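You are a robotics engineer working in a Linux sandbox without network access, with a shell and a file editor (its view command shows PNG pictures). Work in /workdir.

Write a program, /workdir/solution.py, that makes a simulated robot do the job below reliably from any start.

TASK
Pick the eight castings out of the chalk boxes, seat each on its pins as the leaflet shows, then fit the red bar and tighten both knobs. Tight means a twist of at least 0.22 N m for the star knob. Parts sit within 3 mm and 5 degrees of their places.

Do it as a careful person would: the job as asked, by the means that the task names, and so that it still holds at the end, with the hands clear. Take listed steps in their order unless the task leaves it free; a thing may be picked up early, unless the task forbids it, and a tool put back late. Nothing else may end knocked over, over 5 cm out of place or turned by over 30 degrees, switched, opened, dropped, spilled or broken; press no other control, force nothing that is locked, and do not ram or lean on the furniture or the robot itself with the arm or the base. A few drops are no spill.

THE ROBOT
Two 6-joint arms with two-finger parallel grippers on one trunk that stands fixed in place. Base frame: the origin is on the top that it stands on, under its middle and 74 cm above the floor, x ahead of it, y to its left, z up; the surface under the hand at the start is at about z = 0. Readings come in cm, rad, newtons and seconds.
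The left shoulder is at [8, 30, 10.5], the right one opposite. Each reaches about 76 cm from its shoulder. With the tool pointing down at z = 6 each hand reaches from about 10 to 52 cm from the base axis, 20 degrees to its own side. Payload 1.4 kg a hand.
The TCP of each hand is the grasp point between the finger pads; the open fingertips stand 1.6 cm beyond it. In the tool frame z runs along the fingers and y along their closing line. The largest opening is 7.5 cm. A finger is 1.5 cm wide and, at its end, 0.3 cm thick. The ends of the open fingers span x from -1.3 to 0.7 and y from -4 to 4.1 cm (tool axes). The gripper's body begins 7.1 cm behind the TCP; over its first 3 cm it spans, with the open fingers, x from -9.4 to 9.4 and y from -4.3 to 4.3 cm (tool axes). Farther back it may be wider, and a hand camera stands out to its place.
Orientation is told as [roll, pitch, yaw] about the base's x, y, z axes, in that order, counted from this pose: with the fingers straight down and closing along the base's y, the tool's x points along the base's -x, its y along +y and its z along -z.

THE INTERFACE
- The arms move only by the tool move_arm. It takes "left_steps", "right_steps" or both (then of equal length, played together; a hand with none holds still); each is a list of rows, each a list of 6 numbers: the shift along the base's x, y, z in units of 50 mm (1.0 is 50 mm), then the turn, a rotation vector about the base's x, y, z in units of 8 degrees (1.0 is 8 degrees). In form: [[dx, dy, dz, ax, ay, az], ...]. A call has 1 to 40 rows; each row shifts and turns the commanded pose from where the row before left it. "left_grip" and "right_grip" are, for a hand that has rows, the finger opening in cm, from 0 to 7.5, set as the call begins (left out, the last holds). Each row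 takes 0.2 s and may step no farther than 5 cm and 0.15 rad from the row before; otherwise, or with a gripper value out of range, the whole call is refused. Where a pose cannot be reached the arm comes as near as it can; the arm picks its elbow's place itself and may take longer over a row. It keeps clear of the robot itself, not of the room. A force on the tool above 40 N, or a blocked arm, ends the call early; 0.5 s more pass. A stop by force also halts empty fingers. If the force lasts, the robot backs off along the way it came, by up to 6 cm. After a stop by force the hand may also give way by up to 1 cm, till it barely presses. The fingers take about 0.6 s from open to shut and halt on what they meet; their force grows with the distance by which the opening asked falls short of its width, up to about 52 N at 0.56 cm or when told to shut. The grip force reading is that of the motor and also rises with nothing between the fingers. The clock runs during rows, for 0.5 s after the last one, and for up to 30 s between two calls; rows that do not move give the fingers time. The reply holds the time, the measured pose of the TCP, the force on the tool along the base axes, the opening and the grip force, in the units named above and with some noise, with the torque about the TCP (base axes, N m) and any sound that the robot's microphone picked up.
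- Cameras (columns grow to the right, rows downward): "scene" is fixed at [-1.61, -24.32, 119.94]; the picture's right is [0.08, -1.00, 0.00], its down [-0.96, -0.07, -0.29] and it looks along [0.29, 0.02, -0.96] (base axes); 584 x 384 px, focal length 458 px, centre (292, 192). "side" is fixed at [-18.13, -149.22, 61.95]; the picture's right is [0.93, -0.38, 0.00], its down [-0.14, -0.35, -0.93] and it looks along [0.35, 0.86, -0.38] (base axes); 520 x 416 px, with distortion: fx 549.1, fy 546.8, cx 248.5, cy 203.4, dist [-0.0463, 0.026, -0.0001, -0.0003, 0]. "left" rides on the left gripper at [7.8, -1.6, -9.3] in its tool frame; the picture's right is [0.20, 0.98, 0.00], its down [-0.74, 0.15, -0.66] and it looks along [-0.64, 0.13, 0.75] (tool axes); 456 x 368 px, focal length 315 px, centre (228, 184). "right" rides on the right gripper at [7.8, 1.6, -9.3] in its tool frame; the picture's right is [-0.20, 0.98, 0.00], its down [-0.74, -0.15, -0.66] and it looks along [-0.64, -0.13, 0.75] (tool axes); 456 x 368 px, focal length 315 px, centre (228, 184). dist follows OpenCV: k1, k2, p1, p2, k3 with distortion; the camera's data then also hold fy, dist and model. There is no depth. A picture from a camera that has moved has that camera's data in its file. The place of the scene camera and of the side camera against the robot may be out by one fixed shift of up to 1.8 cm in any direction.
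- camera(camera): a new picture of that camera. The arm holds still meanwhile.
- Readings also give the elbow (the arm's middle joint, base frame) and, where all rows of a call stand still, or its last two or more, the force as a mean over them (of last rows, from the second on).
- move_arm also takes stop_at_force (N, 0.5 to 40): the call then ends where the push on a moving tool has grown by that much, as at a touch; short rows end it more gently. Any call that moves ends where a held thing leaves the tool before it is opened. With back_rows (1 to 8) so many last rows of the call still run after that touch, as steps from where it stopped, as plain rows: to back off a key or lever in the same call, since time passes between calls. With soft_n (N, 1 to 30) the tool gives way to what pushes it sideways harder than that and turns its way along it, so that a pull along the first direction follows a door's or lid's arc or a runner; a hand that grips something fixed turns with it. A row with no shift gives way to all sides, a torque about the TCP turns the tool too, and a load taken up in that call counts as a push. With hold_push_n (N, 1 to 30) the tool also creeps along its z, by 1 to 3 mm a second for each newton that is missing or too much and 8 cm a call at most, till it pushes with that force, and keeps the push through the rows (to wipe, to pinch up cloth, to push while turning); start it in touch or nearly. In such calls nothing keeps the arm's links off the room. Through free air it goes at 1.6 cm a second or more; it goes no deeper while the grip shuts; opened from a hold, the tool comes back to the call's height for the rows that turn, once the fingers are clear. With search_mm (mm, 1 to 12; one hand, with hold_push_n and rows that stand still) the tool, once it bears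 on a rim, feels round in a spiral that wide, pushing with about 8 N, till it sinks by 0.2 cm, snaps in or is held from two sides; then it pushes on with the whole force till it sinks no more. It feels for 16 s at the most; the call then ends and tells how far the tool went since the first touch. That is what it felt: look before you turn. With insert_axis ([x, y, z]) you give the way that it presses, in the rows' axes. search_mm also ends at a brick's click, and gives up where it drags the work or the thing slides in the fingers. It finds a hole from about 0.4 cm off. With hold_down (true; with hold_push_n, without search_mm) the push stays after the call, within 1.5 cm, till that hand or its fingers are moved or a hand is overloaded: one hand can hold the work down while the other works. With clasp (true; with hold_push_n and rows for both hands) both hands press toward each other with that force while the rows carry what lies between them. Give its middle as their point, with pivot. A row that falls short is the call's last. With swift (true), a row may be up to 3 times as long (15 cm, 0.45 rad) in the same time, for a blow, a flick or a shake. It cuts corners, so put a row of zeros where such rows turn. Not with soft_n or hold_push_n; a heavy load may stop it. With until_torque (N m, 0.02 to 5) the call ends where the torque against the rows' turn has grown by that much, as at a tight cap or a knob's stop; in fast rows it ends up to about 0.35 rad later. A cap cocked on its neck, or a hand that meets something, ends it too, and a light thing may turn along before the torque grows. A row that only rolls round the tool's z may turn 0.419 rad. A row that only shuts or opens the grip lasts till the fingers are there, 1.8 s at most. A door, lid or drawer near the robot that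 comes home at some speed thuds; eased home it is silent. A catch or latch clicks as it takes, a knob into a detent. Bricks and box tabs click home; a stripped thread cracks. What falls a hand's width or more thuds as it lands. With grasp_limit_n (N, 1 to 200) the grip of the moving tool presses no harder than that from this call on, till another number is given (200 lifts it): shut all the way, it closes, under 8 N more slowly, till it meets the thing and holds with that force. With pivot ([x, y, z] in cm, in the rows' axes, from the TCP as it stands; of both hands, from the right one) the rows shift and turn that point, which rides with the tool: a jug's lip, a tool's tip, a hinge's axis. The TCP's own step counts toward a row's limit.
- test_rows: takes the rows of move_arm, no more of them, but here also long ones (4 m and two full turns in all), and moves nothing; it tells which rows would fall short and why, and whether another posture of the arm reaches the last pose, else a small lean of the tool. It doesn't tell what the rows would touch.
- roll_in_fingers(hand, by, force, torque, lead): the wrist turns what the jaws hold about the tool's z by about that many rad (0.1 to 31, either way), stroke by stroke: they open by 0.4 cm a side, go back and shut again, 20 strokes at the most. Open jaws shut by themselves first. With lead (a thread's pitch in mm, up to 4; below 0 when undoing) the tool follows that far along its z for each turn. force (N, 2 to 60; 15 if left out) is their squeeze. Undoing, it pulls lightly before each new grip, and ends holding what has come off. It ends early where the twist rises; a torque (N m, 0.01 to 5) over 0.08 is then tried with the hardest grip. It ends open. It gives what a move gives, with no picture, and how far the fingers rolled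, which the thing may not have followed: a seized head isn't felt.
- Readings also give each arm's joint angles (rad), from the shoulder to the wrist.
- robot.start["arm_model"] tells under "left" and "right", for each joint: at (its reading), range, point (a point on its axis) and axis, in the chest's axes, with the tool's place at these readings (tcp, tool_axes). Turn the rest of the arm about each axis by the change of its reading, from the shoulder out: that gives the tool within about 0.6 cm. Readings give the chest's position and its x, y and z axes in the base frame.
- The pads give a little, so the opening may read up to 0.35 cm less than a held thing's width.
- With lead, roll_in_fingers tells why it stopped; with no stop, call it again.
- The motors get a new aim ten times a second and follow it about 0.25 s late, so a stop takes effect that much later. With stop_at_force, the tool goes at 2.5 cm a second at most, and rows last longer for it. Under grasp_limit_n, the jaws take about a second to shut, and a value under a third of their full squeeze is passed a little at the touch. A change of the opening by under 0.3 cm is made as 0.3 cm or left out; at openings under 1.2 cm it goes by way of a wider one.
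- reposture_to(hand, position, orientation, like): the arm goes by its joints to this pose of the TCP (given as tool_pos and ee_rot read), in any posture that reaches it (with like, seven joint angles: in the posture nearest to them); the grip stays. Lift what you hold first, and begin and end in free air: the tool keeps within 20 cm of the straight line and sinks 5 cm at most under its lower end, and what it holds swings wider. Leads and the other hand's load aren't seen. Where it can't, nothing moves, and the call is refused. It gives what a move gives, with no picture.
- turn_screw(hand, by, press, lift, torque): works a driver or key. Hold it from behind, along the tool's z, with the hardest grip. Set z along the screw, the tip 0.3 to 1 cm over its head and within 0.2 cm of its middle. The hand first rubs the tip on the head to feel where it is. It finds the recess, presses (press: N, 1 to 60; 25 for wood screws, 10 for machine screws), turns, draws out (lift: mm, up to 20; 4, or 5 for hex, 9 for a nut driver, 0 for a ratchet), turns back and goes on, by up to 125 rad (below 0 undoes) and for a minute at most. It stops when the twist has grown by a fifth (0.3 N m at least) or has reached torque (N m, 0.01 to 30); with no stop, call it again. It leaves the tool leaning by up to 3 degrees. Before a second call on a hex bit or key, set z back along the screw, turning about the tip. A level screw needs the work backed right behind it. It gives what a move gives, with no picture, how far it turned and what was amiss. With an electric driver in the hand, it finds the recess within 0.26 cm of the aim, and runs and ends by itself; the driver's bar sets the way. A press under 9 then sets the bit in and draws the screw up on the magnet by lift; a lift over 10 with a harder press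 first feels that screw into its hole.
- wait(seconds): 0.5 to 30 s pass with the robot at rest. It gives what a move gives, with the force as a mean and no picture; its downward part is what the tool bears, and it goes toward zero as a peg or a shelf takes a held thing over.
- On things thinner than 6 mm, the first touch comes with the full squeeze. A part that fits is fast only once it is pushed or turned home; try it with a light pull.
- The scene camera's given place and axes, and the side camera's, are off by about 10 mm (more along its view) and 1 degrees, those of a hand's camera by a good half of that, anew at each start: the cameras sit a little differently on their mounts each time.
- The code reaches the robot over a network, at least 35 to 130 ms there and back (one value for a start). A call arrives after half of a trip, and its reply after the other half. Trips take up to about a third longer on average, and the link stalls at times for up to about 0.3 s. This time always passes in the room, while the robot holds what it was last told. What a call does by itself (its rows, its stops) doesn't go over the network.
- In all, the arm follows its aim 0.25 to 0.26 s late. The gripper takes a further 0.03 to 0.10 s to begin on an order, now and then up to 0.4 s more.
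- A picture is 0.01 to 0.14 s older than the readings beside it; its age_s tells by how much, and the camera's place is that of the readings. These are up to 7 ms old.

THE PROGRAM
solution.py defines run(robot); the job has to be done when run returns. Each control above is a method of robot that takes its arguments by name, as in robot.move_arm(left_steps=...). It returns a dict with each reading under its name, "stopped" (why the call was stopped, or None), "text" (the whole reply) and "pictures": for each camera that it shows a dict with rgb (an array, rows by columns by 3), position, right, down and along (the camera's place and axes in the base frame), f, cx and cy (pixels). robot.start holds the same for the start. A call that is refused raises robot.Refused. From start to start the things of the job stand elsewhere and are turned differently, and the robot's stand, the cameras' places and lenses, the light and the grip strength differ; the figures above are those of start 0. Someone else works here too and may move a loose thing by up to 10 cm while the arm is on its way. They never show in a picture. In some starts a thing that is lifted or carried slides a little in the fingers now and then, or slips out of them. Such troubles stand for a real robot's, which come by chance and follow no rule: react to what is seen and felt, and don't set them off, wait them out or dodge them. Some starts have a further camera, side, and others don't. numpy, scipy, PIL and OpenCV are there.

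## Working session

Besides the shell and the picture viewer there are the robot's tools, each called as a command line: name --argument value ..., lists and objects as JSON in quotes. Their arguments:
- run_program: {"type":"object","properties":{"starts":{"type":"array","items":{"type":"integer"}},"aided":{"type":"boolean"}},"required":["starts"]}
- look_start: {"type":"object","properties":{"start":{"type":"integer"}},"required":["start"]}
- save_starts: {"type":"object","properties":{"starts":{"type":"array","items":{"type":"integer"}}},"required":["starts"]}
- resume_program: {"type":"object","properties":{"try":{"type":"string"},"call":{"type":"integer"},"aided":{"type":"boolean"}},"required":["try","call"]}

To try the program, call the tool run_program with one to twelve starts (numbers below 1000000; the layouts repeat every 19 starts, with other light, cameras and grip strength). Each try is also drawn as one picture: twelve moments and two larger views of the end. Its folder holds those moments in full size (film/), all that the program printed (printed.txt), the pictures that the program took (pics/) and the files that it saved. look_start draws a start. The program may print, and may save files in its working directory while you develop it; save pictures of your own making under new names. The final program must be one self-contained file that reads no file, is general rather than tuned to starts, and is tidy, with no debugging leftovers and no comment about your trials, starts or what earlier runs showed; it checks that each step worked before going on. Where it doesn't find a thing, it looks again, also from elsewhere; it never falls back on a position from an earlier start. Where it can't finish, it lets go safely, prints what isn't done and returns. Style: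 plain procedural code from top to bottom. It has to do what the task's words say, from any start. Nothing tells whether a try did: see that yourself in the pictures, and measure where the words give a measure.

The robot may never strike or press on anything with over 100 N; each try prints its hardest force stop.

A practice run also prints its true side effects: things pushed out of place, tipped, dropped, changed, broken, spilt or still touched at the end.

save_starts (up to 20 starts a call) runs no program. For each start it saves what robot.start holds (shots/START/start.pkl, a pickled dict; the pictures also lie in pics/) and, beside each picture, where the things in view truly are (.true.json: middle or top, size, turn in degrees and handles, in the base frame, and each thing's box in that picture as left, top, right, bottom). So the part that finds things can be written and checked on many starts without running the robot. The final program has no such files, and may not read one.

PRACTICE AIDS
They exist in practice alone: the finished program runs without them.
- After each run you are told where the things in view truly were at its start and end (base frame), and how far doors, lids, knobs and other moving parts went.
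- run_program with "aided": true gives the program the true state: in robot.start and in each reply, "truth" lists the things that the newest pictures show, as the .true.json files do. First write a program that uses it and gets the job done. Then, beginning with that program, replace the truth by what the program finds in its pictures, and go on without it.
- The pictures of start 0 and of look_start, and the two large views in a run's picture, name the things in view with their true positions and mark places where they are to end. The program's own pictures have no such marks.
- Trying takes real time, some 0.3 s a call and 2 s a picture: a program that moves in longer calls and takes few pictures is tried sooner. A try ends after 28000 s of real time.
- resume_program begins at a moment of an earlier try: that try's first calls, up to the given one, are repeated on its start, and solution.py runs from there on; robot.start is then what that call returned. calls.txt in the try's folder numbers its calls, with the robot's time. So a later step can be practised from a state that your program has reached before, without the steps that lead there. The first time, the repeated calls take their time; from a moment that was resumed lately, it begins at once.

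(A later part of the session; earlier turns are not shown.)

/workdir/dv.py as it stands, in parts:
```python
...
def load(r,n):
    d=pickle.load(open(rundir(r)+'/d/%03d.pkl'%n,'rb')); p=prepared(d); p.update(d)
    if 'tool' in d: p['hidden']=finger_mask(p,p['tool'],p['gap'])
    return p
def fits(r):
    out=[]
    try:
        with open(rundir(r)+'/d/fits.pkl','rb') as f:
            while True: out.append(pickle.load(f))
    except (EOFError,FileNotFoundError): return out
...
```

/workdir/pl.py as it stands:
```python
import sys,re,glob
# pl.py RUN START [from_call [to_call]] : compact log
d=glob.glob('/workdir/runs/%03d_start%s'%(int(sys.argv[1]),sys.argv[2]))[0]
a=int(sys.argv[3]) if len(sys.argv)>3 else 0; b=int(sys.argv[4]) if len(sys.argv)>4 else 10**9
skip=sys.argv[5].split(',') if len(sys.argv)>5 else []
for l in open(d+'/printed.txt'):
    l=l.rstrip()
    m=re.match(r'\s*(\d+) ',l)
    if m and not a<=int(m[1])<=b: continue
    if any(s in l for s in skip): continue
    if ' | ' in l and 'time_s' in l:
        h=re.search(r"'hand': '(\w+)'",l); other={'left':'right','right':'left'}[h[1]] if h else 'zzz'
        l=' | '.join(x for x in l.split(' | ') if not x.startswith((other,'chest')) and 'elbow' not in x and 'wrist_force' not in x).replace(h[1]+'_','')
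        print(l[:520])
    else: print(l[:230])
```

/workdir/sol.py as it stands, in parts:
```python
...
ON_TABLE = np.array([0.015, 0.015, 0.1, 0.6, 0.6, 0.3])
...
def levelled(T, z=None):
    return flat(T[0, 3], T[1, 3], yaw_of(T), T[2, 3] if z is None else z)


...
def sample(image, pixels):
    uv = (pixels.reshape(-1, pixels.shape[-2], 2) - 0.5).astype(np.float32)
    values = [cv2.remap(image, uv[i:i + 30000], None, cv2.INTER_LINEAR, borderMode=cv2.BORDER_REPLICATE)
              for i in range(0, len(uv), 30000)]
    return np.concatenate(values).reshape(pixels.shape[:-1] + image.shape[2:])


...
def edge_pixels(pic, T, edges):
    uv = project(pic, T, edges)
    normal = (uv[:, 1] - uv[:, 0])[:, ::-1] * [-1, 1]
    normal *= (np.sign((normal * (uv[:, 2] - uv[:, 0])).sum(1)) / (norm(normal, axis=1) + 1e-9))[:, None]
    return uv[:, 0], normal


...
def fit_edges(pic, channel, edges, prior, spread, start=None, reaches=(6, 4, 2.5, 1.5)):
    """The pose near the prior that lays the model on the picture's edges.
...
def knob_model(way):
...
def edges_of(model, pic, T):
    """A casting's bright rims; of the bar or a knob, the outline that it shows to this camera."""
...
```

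```bash
cd /workdir && python pl.py 8 10 150 180 | cut -c1-200 | head -70; grep -n "look #" runs/008_start10/printed.txt | tail -8
```

```text
Traceback (most recent call last):
  File "solution.py", line 1668, in experiment
    try: do_knob(job,name)
         ~~~~~~~^^^^^^^^^^
  File "solution.py", line 1648, in do_knob
    above = tool_of(job, arm) @ held; above[:3, 3] -= misses.mean(0)
            ~~~~~~~~~~~~~~~~~~^~~~~~
ValueError: matmul: Input operand 1 does not have enough dimensions (has 0, gufunc core with signature (n?,k),(k,m?)->(n?,m?) requires 1)

 150  264.8   drive r 3 err [-0.03 -0.07  0.05] dq [-0.14 -0.05 -0.07  0.08 -0.04  0.14] F [0.7, 0.8, 1.6] gap 5.46
 151  266.3   fingers 0.0 gap 3.39 force 54.5
 152  268.5   drive r 5 err [ 0.01 -0.05 -0.02] dq [-0.06  0.01  0.03 -0.15 -0.06 -0.17] F [0.0, -0.4, -3.1] gap 3.39
 152  268.5 => <-0.06 0.00 2.65 yaw 0.0 tilt 0.1>
 153  272.2 drive r 13 err [0.03 0.02 0.01] dq [-0.03 -0.04  0.01 -0.05  0.21  0.32] F [-3.4, 0.9, -2.2] gap 3.39
 153  272.2 line_up  right knob <-0.06 0.00 2.65 yaw 0.0 tilt 0.1> <0.00 -15.80 3.10 yaw -15.0 tilt 0.0> 1.60 0.10 5
 154  272.2   look #59 <32.15 -41.09 9.37 yaw -14.9 tilt 0.2>
 154  272.2   jig n 236 0.91 [-0.09  0.63  0.12] [-0.15  0.26  0.02]
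 154  272.2   match knob 0.86 seen 0.66 d [-0.17 -0.71 -0.84] [-0.14  0.02  0.04]
 155  274.1   drive r 3 err [-0.12 -0.02 -0.05] dq [-0.06 -0.12  0.29 -0.09 -0.2  -0.41] F [0.4, -1.2, 1.7] gap 3.39
 156  275.4   drive r 1 err [-0.13  0.06 -0.13] dq [ 0.04  0.1   0.26  0.02 -0.07 -0.17] F [-6.8, 2.6, -2.1] gap 3.39
 157  276.8   drive r 1 err [-0.12  0.04 -0.  ] dq [ 0.02 -0.07  0.13  0.14 -0.06 -0.09] F [-2.6, 1.2, -2.1] gap 3.39
 158  276.8   look #60 <32.27 -40.91 8.04 yaw -14.2 tilt 1.1>
 158  276.8   jig n 249 0.92 [-0.04  0.16  0.29] [0.03 0.05 0.02]
 158  276.8   match knob 0.80 seen 0.67 d [-0.22 -0.87 -0.3 ] [-0.   -0.01  0.05]
 159  278.2   drive r 1 err [ 0.18 -0.02  0.11] dq [ 0.19  0.35 -0.7   0.37 -0.17  0.04] F [-4.6, 1.3, -1.3] gap 3.39
 160  279.6   drive r 1 err [ 0.26 -0.16  0.08] dq [-0.02  0.21 -0.54 -0.11 -0.12  0.14] F [3.5, -1.9, 1.9] gap 3.39
 161  281.0   drive r 1 err [-0.13 -0.07  0.11] dq [-0.17 -0.2   0.01  0.22 -0.06  0.17] F [4.1, -0.9, 2.1] gap 3.39
 162  281.0   look #61 <32.42 -41.18 8.22 yaw -13.7 tilt 1.7>
 162  281.0   jig n 252 0.95 [-0.01  0.37 -0.1 ] [-0.18  0.01  0.05]
 162  281.0   match knob 0.83 seen 0.68 d [-0.28 -0.29 -0.28] [-0.    0.    0.02]
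 163  282.4   drive r 1 err [ 0.19 -0.13  0.11] dq [-0.07 -0.04 -0.3  -0.18 -0.07 -0.14] F [2.7, -1.0, 6.7] gap 3.39
 164  283.8   drive r 1 err [0.1  0.05 0.14] dq [ 0.19  0.   -0.35  0.24 -0.07 -0.06] F [1.4, 0.0, 7.1] gap 3.39
 165  285.1   drive r 1 err [ 0.19 -0.11  0.1 ] dq [-0.05 -0.05 -0.27 -0.2  -0.02 -0.04] F [1.6, -0.5, 8.6] gap 3.39
 166  285.1   look #62 <32.53 -41.22 8.13 yaw -13.8 tilt 1.6>
 166  285.1   jig n 253 0.91 [-0.11  0.3  -0.08] [-0.01 -0.06 -0.06]
 166  285.1   match knob 0.87 seen 0.68 d [-0.26 -0.1  -0.12] [-0.   -0.01  0.01]
 167  286.6   drive r 1 err [-0.03  0.03  0.2 ] dq [ 0.09 -0.29 -0.11  0.25 -0.16 -0.19] F [-2.8, 1.1, 0.7] gap 3.39
 168  287.9   drive r 1 err [ 0.05 -0.05  0.12] dq [-0.   -0.36  0.08 -0.21 -0.13 -0.1 ] F [1.6, 0.2, 7.7] gap 3.39
 169  289.3   drive r 1 err [-0.03  0.01  0.18] dq [ 0.01 -0.1  -0.27  0.4  -0.07 -0.12] F [-3.9, 1.6, 1.0] gap 3.39
 170  289.3   look #63 <32.44 -41.21 8.15 yaw -13.8 tilt 2.3>
 170  289.3   jig n 252 0.93 [-0.    0.57 -0.1 ] [-0.11 -0.02  0.  ]
 170  289.3   match knob 0.80 seen 0.67 d [-0.08 -0.    0.17] [-0.   -0.01  0.  ]
 171  290.8   drive r 1 err [ 0.12 -0.06  0.2 ] dq [ 0.08 -0.62  0.16 -0.44 -0.17  0.02] F [4.9, -1.7, 5.6] gap 3.39
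 172  292.1   drive r 1 err [ 0.05 -0.03  0.19] dq [ 0.08 -0.14 -0.29  0.23 -0.18 -0.1 ] F [-3.1, 0.8, 3.2] gap 3.39
 173  293.5   drive r 1 err [ 0.11 -0.07  0.15] dq [-0.03 -0.12 -0.27  0.03 -0.    0.07] F [0.3, -0.1, 7.9] gap 3.39
 174  293.5   look #64 <32.46 -41.19 8.11 yaw -13.9 tilt 2.0>
 174  293.5   jig n 262 0.93 [ 0.01  0.43 -0.1 ] [-0.03 -0.02 -0.02]
 174  293.5   match knob 0.87 seen 0.68 d [-0.16  0.07 -0.42] [-0.    0.01 -0.  ]
 174  293.5 => (<0.10 -0.00 2.54 yaw 1.8 tilt 2.2> [[ 0.04 -0.08  0.1 ]])
 175  295.4 drive r 3 err [0.08 0.02 0.68] dq [ 0.11 -0.25 -1.27  1.38  0.01  0.08] F [4.5, -1.7, 15.9] gap 3.39
 176  295.4 look #65 <32.47 -41.11 8.06 yaw -13.7 tilt 1.9>
 176  295.4 jig n 249 0.94 [0.1  0.38 0.04] [-0.01  0.04 -0.04]
 176  295.4 match knob 0.83 seen 0.68 d [-0.52  0.09 -0.41] [-0.01 -0.01  0.  ]
 176  295.4 KNOB <0.01 -15.87 4.77 yaw -15.8 tilt 0.8> tool <0.17 -15.93 7.30 yaw -13.6 tilt 1.8> q5 0.11494339949248959 [('star knob', [32.0, -9.2, 6.7], -77.0), ('star knob', [32.3, -41.0, 7.0], -13
 177  297.5 drive r 4 err [-0.21  0.24  0.92] dq [ 0.26 -0.86 -1.    2.    0.05  0.04] F [2.9, 0.5, 17.2] gap 3.39
 178  297.5 look #66 <32.19 -40.90 7.78 yaw -13.6 tilt 2.2>
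 178  297.5 jig n 271 0.93 [-0.06  0.48  0.18] [-0.02  0.06 -0.07]
 178  297.5 match knob 0.84 seen 0.67 d [-0.24 -0.57 -0.11] [ 0.03 -0.04  0.01]
 178  297.5 KNOB <-0.29 -15.70 4.51 yaw -15.4 tilt 0.8> tool <-0.15 -15.74 7.04 yaw -13.5 tilt 2.1> q5 0.11539053135430988 [('star knob', [32.0, -9.2, 6.7], -77.0), ('star knob', [32.0, -40.8, 6.7], -
 179  330.3 roll_in_fingers {'hand': 'right', 'by': 6.3, 'force': 20, 'torque': 0.35, 'lead': 1.25} time_s: 330.3 | tool_pos: [32.15, -40.67, 7.43] | ee_rot: [-0.051, 0.134, -1.094] | mean force: [2.4
 180  330.3 look #67 <32.25 -41.07 6.83 yaw -60.8 tilt 6.3>
 180  330.3 jig n 313 0.93 [-0.16  0.32 -0.12] [-0.13 -0.03 -0.  ]
 180  330.3 match knob 0.32 seen 1.00 d [ 1.52 -3.08 -6.09] [0.36 0.02 0.31]
 180  330.3 KNOB <0.03 -15.89 3.75 yaw -68.3 tilt 2.0> tool <0.08 -15.83 5.99 yaw -60.5 tilt 6.2> q5 -0.5894285096697571 [('star knob', [32.0, -9.2, 6.7], -77.0), ('star knob', [32.0, -40.8, 6.6], -12
321: 166  285.1   look #62 <32.53 -41.22 8.13 yaw -13.8 tilt 1.6>
327: 170  289.3   look #63 <32.44 -41.21 8.15 yaw -13.8 tilt 2.3>
333: 174  293.5   look #64 <32.46 -41.19 8.11 yaw -13.9 tilt 2.0>
338: 176  295.4 look #65 <32.47 -41.11 8.06 yaw -13.7 tilt 1.9>
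343: 178  297.5 look #66 <32.19 -40.90 7.78 yaw -13.6 tilt 2.2>
348: 180  330.3 look #67 <32.25 -41.07 6.83 yaw -60.8 tilt 6.3>
353: 182  361.6 look #68 <32.28 -40.70 6.13 yaw -53.8 tilt 5.2>
359: 184  444.2 look #69 <31.92 -41.07 3.64 yaw -107.9 tilt 4.8>
```

```bash
cd /workdir && python dv.py 8_10 58 64 66 67 && grep -n "match knob" runs/008_start*/printed.txt | awk '{print $1,$2,$6,$8}' | tr '\n' ';' | cut -c1-3000
```

```text
runs/008_start10/printed.txt:214: 110 0.86 1.00;runs/008_start10/printed.txt:223: 114 0.84 1.00;runs/008_start10/printed.txt:227: 117 0.81 1.00;runs/008_start10/printed.txt:237: 124 0.60 0.68;runs/008_start10/printed.txt:248: 131 0.96 1.00;runs/008_start10/printed.txt:255: 133 0.90 1.00;runs/008_start10/printed.txt:258: 135 0.85 1.00;runs/008_start10/printed.txt:268: 141 0.18 0.75;runs/008_start10/printed.txt:285: 144 0.92 1.00;runs/008_start10/printed.txt:292: 146 0.91 1.00;runs/008_start10/printed.txt:295: 148 0.88 1.00;runs/008_start10/printed.txt:305: 154 0.86 0.66;runs/008_start10/printed.txt:311: 158 0.80 0.67;runs/008_start10/printed.txt:317: 162 0.83 0.68;runs/008_start10/printed.txt:323: 166 0.87 0.68;runs/008_start10/printed.txt:329: 170 0.80 0.67;runs/008_start10/printed.txt:335: 174 0.87 0.68;runs/008_start10/printed.txt:340: 176 0.83 0.68;runs/008_start10/printed.txt:345: 178 0.84 0.67;runs/008_start10/printed.txt:350: 180 0.32 1.00;runs/008_start10/printed.txt:355: 182 0.24 1.00;runs/008_start10/printed.txt:361: 184 0.27 1.00;runs/008_start13/printed.txt:244: 125 0.19 0.78;runs/008_start13/printed.txt:249: 127 0.37 1.00;runs/008_start13/printed.txt:259: 132 0.89 1.00;runs/008_start13/printed.txt:267: 135 0.93 1.00;runs/008_start13/printed.txt:270: 137 0.89 1.00;runs/008_start13/printed.txt:279: 143 0.78 0.68;runs/008_start13/printed.txt:290: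 150 0.92 1.00;runs/008_start13/printed.txt:297: 152 0.93 1.00;runs/008_start13/printed.txt:301: 155 0.88 1.00;runs/008_start13/printed.txt:313: 163 0.85 0.68;runs/008_start13/printed.txt:319: 167 0.83 0.68;runs/008_start13/printed.txt:325: 171 0.83 0.68;runs/008_start13/printed.txt:331: 175 0.83 0.68;runs/008_start13/printed.txt:337: 179 0.83 0.68;runs/008_start13/printed.txt:342: 181 0.88 0.68;runs/008_start13/printed.txt:347: 183 0.85 0.68;runs/008_start13/printed.txt:352: 185 0.23 1.00;runs/008_start13/printed.txt:357: 187 0.27 1.00;runs/008_start13/printed.txt:363: 189 0.29 0.83;runs/008_start13/printed.txt:369: 191 0.19 0.82;runs/008_start13/printed.txt:375: 193 0.20 0.80;runs/008_start13/printed.txt:381: 195 0.19 0.81;runs/008_start13/printed.txt:387: 197 0.16 0.82;runs/008_start13/printed.txt:393: 199 0.19 0.82;runs/008_start13/printed.txt:404: 206 0.31 1.00;runs/008_start13/printed.txt:409: 208 0.45 1.00;runs/008_start13/printed.txt:424: 217 0.27 1.00;runs/008_start13/printed.txt:434: 222 0.96 1.00;runs/008_start13/printed.txt:441: 224 0.93 1.00;runs/008_start13/printed.txt:444: 226 0.96 1.00;runs/008_start13/printed.txt:454: 232 0.92 0.66;runs/008_start13/printed.txt:460: 236 0.84 0.66;runs/008_start13/printed.txt:466: 240 0.82 0.66;runs/008_start13/printed.txt:472: 244 0.84 0.66;runs/008_start13/printed.txt:478: 248 0.84 0.66;runs/008_start13/printed.txt:484: 252 0.90 0.66;runs/008_start13/printed.txt:489: 254 0.86 0.67;runs/008_start13/printed.txt:494: 256 0.82 0.66;runs/008_start13/printed.txt:500: 258 0.28 0.77;runs/008_start13/printed.txt:505: 260 0.21 1.00;runs/008_start13/printed
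```

View /workdir/v/a.png

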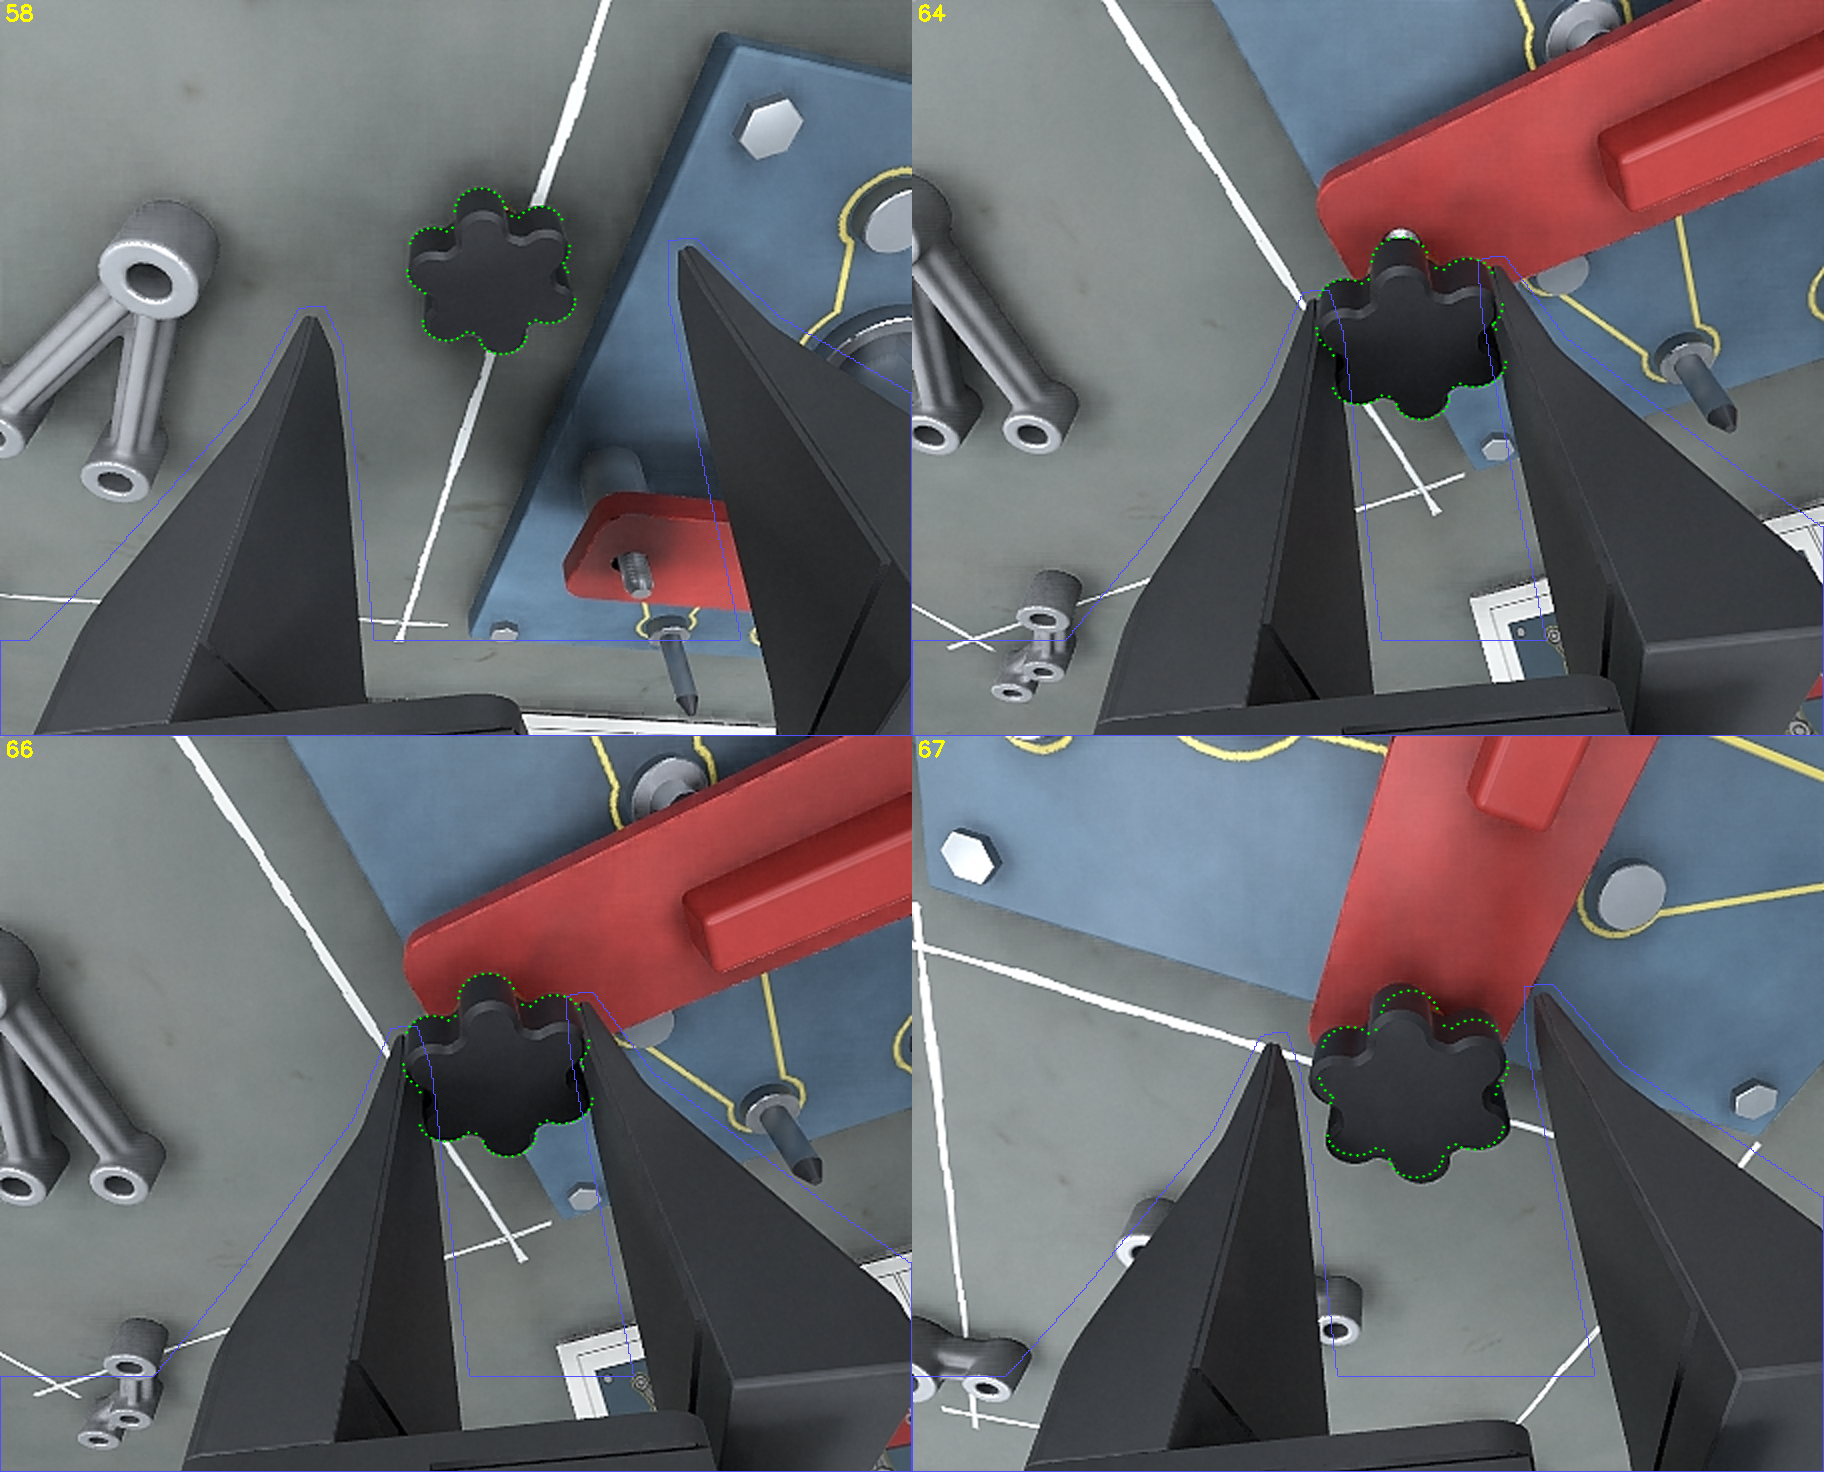

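```bash
cd /workdir && cat > t_knob.py <<'E'
from dv import *
import sol
from scipy.optimize import minimize
D=[]
for r in ('8_10','8_13','8_8','8_7'):
    for n,name,T0,T1,m in fits(r):
        if name=='knob' and m>.8:
            p=load(r,n); W=p['pose']@T1
            if abs(W[2,3])<1 and p['gap']>7 and norm(T1[:3,3])<24: D.append((r,n,p,W))
print(len(D))
def ev(v,show=False):
    sol.LOBE_OUT,sol.LOBE_RADIUS,sol.STAR_CORE,sol.STAR_FOOT=v
    m=sol.knob_model(1); out=[]
    for r,n,p,W in D:
        T=levelled(W,0.); T[:3,3]=W[:3,3]+(W[:3,3]-p['pose'][:3,3])*(-W[2,3]/(W[2,3]-p['pose'][2,3]))
        f=fit_edges(p,'shade',edges_of(m,p,T),T,ON_TABLE,T,(3,2,1.5)); U=f['pose']
        e=edges_of(m,p,U); uv,nm=edge_pixels(p,U,e); st=np.arange(-3,3.01,.125)
        pr=sample(p['shade'],uv[:,None]+st[:,None]*nm[:,None]); sl=pr[:,8:]-pr[:,:-8]; off=st[4:-4][sl.argmax(1)]
        out.append((U[2,3],f['match'],np.sqrt(np.mean(np.minimum(off**2,2.25)))))
    out=np.array(out)
    if show: print(out.T)
    return out[:,2].mean()+.5*abs(out[:,0].mean())
v0=np.array([1.36,.54,1.3,1.7]); print(ev(v0,True))
r=minimize(ev,v0,method='Nelder-Mead',options=dict(maxfev=150,initial_simplex=np.r_[[v0],v0+np.diag([.04,.04,.08,.15])])); print(r.x.round(3).tolist(),ev(r.x,True))
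E
python t_knob.py
```

```text
28
[[-0.15  0.12  0.05  0.38  0.32  0.19  0.25  0.15  0.08  0.3   0.19  0.04  0.47  0.51  0.38  0.12  0.13  0.09  0.17  0.08 -0.05  0.02  0.24  0.24  0.13 -0.12 -0.21 -0.27]
 [ 0.88  0.84  0.82  0.95  0.94  0.87  0.9   0.91  0.91  0.89  0.92  0.89  0.93  0.92  0.9   0.96  0.94  0.96  0.9   0.94  0.97  0.91  0.94  0.95  0.96  0.97  0.94  0.91]
 [ 0.9   0.77  0.85  0.52  0.64  0.67  0.55  0.61  0.59  0.61  0.61  0.7   0.62  0.59  0.71  0.53  0.61  0.61  0.67  0.62  0.56  0.69  0.56  0.61  0.57  0.53  0.6   0.64]]
0.7031702096791538
[[-0.33 -0.03 -0.1   0.23  0.19  0.06  0.1   0.02 -0.04  0.2   0.06 -0.09  0.31  0.37  0.25 -0.05 -0.02 -0.05  0.03 -0.07 -0.19 -0.11  0.12  0.11 -0.   -0.28 -0.35 -0.39]
 [ 0.9   0.9   0.9   1.    0.99  0.97  1.    0.99  0.97  1.    0.99  0.94  1.    0.95  0.92  0.99  1.    1.    0.92  0.97  1.    0.99  0.99  1.    1.    1.    1.    1.  ]
 [ 0.81  0.61  0.62  0.33  0.37  0.38  0.3   0.29  0.38  0.3   0.3   0.44  0.48  0.44  0.53  0.47  0.24  0.28  0.45  0.37  0.29  0.5   0.43  0.39  0.32  0.33  0.3   0.34]]
[1.376, 0.529, 1.392, 1.565] 0.4041754411789954
```

```bash
cd /workdir && grep -n "jig n\|CHECKPOINT\|line_up" runs/007_start3/printed.txt | cut -c1-110 | awk 'NR>8' | head -70; ls runs/007_start3/d | tail -22 | tr '\n' ' '
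```

```text
38:  29   80.1 jig n 1407 0.96 [-0.36  0.01  0.02] [ 0.17 -0.11  0.03]
39:  29   80.1 jig n 1476 0.96 [-0.06  0.27 -0.13] [-0.3   0.   -0.04]
42:  29   80.1 CHECKPOINT load_casting far steering arm
127:  64  167.0   line_up  left far steering arm <1.49 0.51 1.85 yaw 28.0 tilt 7.6> <5.39 10.35 0.50 yaw 0.0 t
129:  65  167.0     jig n 369 0.93 [0.11 0.06 0.23] [ 0.35  0.04 -0.18]
135:  69  171.6     jig n 427 0.94 [ 0.12  0.03 -0.04] [ 0.21  0.01 -0.12]
141:  73  175.8     jig n 348 0.96 [-0.08  0.22  0.06] [ 0.11 -0.16 -0.  ]
145:  75  177.3     jig n 381 0.95 [ 0.2   0.27 -0.18] [-0.06 -0.1   0.  ]
157:  82  187.5   jig n 418 0.98 [ 0.32 -0.15 -0.18] [ 0.01 -0.1  -0.03]
160:  82  187.5 CHECKPOINT load_casting far hub carrier
196:  95  214.8   line_up  left far hub carrier <0.13 -0.81 2.08 yaw -15.0 tilt 8.4> <5.79 3.41 0.50 yaw 0.0 t
198:  96  214.8     jig n 823 0.98 [ 0.11 -0.3   0.14] [ 0.08  0.12 -0.09]
203:  99  217.8     jig n 806 0.97 [ 0.02 -0.39 -0.1 ] [-0.02 -0.04 -0.01]
208: 102  220.6     jig n 821 0.97 [ 0.09 -0.23 -0.15] [-0.09 -0.06 -0.07]
212: 104  222.1     jig n 805 0.96 [-0.17 -0.07 -0.24] [-0.1  -0.14 -0.06]
224: 111  232.2   jig n 834 0.96 [-0.24 -0.16 -0.2 ] [-0.09 -0.16  0.06]
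227: 111  232.2 CHECKPOINT load_casting drop link
297: 145  298.2   line_up  left drop link <0.25 0.00 1.89 yaw 0.2 tilt 8.1> <5.52 -3.61 0.50 yaw 0.0 tilt 0.0>
299: 146  298.2     jig n 888 0.95 [-0.2  -0.04 -0.29] [-0.05 -0.16 -0.07]
305: 150  302.8     jig n 963 0.95 [-0.15  0.05  0.09] [ 0.05  0.05 -0.08]
317: 157  312.8   jig n 981 0.94 [-0.02 -0.11 -0.07] [-0.04 -0.08  0.06]
320: 157  312.8 CHECKPOINT load_casting far caliper bracket
357: 172  343.2   line_up  right far caliper bracket <-0.76 0.68 2.24 yaw -0.2 tilt 8.1> <5.32 -10.40 0.50 yaw
359: 173  343.2     jig n 431 0.95 [-0.36  0.22  0.14] [-0.03  0.04 -0.09]
365: 177  347.8     jig n 488 0.97 [-0.1   0.12  0.18] [-0.05  0.06 -0.05]
371: 181  351.9     jig n 497 0.98 [ 0.05  0.07 -0.01] [0.03 0.1  0.04]
375: 183  353.4     jig n 494 0.97 [-0.11 -0.12  0.29] [-0.13  0.16 -0.02]
379: 185  354.9     jig n 491 0.95 [-0.17 -0.08  0.28] [-0.11  0.15 -0.02]
391: 192  365.1   jig n 466 0.93 [-0.34 -0.19  0.22] [-0.1   0.07 -0.03]
394: 192  365.1 CHECKPOINT load_casting near caliper bracket
472: 225  431.5   line_up  left near caliper bracket <0.93 0.68 1.81 yaw -179.9 tilt 8.3> <-5.32 11.26 0.50 ya
474: 226  431.5     jig n 854 0.96 [ 0.23 -0.23 -0.09] [ 0.01 -0.05  0.02]
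479: 229  434.5     jig n 902 0.97 [-0.06 -0.05 -0.16] [-0.06 -0.15  0.03]
491: 236  444.6   jig n 885 0.96 [-0.02  0.01 -0.14] [-0.05 -0.13  0.02]
494: 236  444.6 CHECKPOINT load_casting wishbone
525: 250  480.5   line_up  right wishbone <0.60 -0.00 2.15 yaw 179.6 tilt 24.0> <-6.72 3.61 0.50 yaw 180.0 til
527: 251  480.5     jig n 1153 0.93 [0.21 0.15 0.05] [-0.21  0.08  0.32]
533: 255  484.9     jig n 1144 0.91 [ 0.13  0.24 -0.04] [-0.04 -0.03  0.27]
545: 262  495.2   jig n 1055 0.92 [0.32 0.12 0.01] [-0.06  0.04  0.41]
548: 262  495.2 CHECKPOINT load_casting near steering arm
121.pkl 122.pkl 123.pkl 124.pkl 125.pkl 126.pkl 127.pkl 128.pkl 129.pkl 130.pkl 131.pkl 132.pkl 133.pkl fits.pkl job_111.pkl job_157.pkl job_192.pkl job_236.pkl job_262.pkl job_29.pkl job_82.pkl moves.pkl 
```

```bash
cd /workdir && python pl.py 7 3 236 263 drive,match | cut -c1-160 | grep "look"; python dv.py 7_3 $(python pl.py 7 3 250 263 | grep -o "look #[0-9]*" | grep -o "[0-9]*" | tail -2)
```

```text
 236  444.6   look #63 <25.98 21.22 7.89 yaw 0.6 tilt 7.9>
 239  457.6   look #64 <46.06 -31.59 9.71 yaw 72.3 tilt 0.6>
 241  461.0   look #65 <45.91 -31.97 5.54 yaw 72.0 tilt 23.6>
 243  462.9   look #66 <45.95 -31.07 3.81 yaw 71.4 tilt 24.0>
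 251  480.5     look #67 <24.39 14.03 8.49 yaw -0.5 tilt 24.0>
 255  484.9     look #68 <24.54 14.03 7.94 yaw 0.4 tilt 23.7>
 262  495.2   look #69 <22.74 14.01 8.43 yaw 0.3 tilt 23.8>
```

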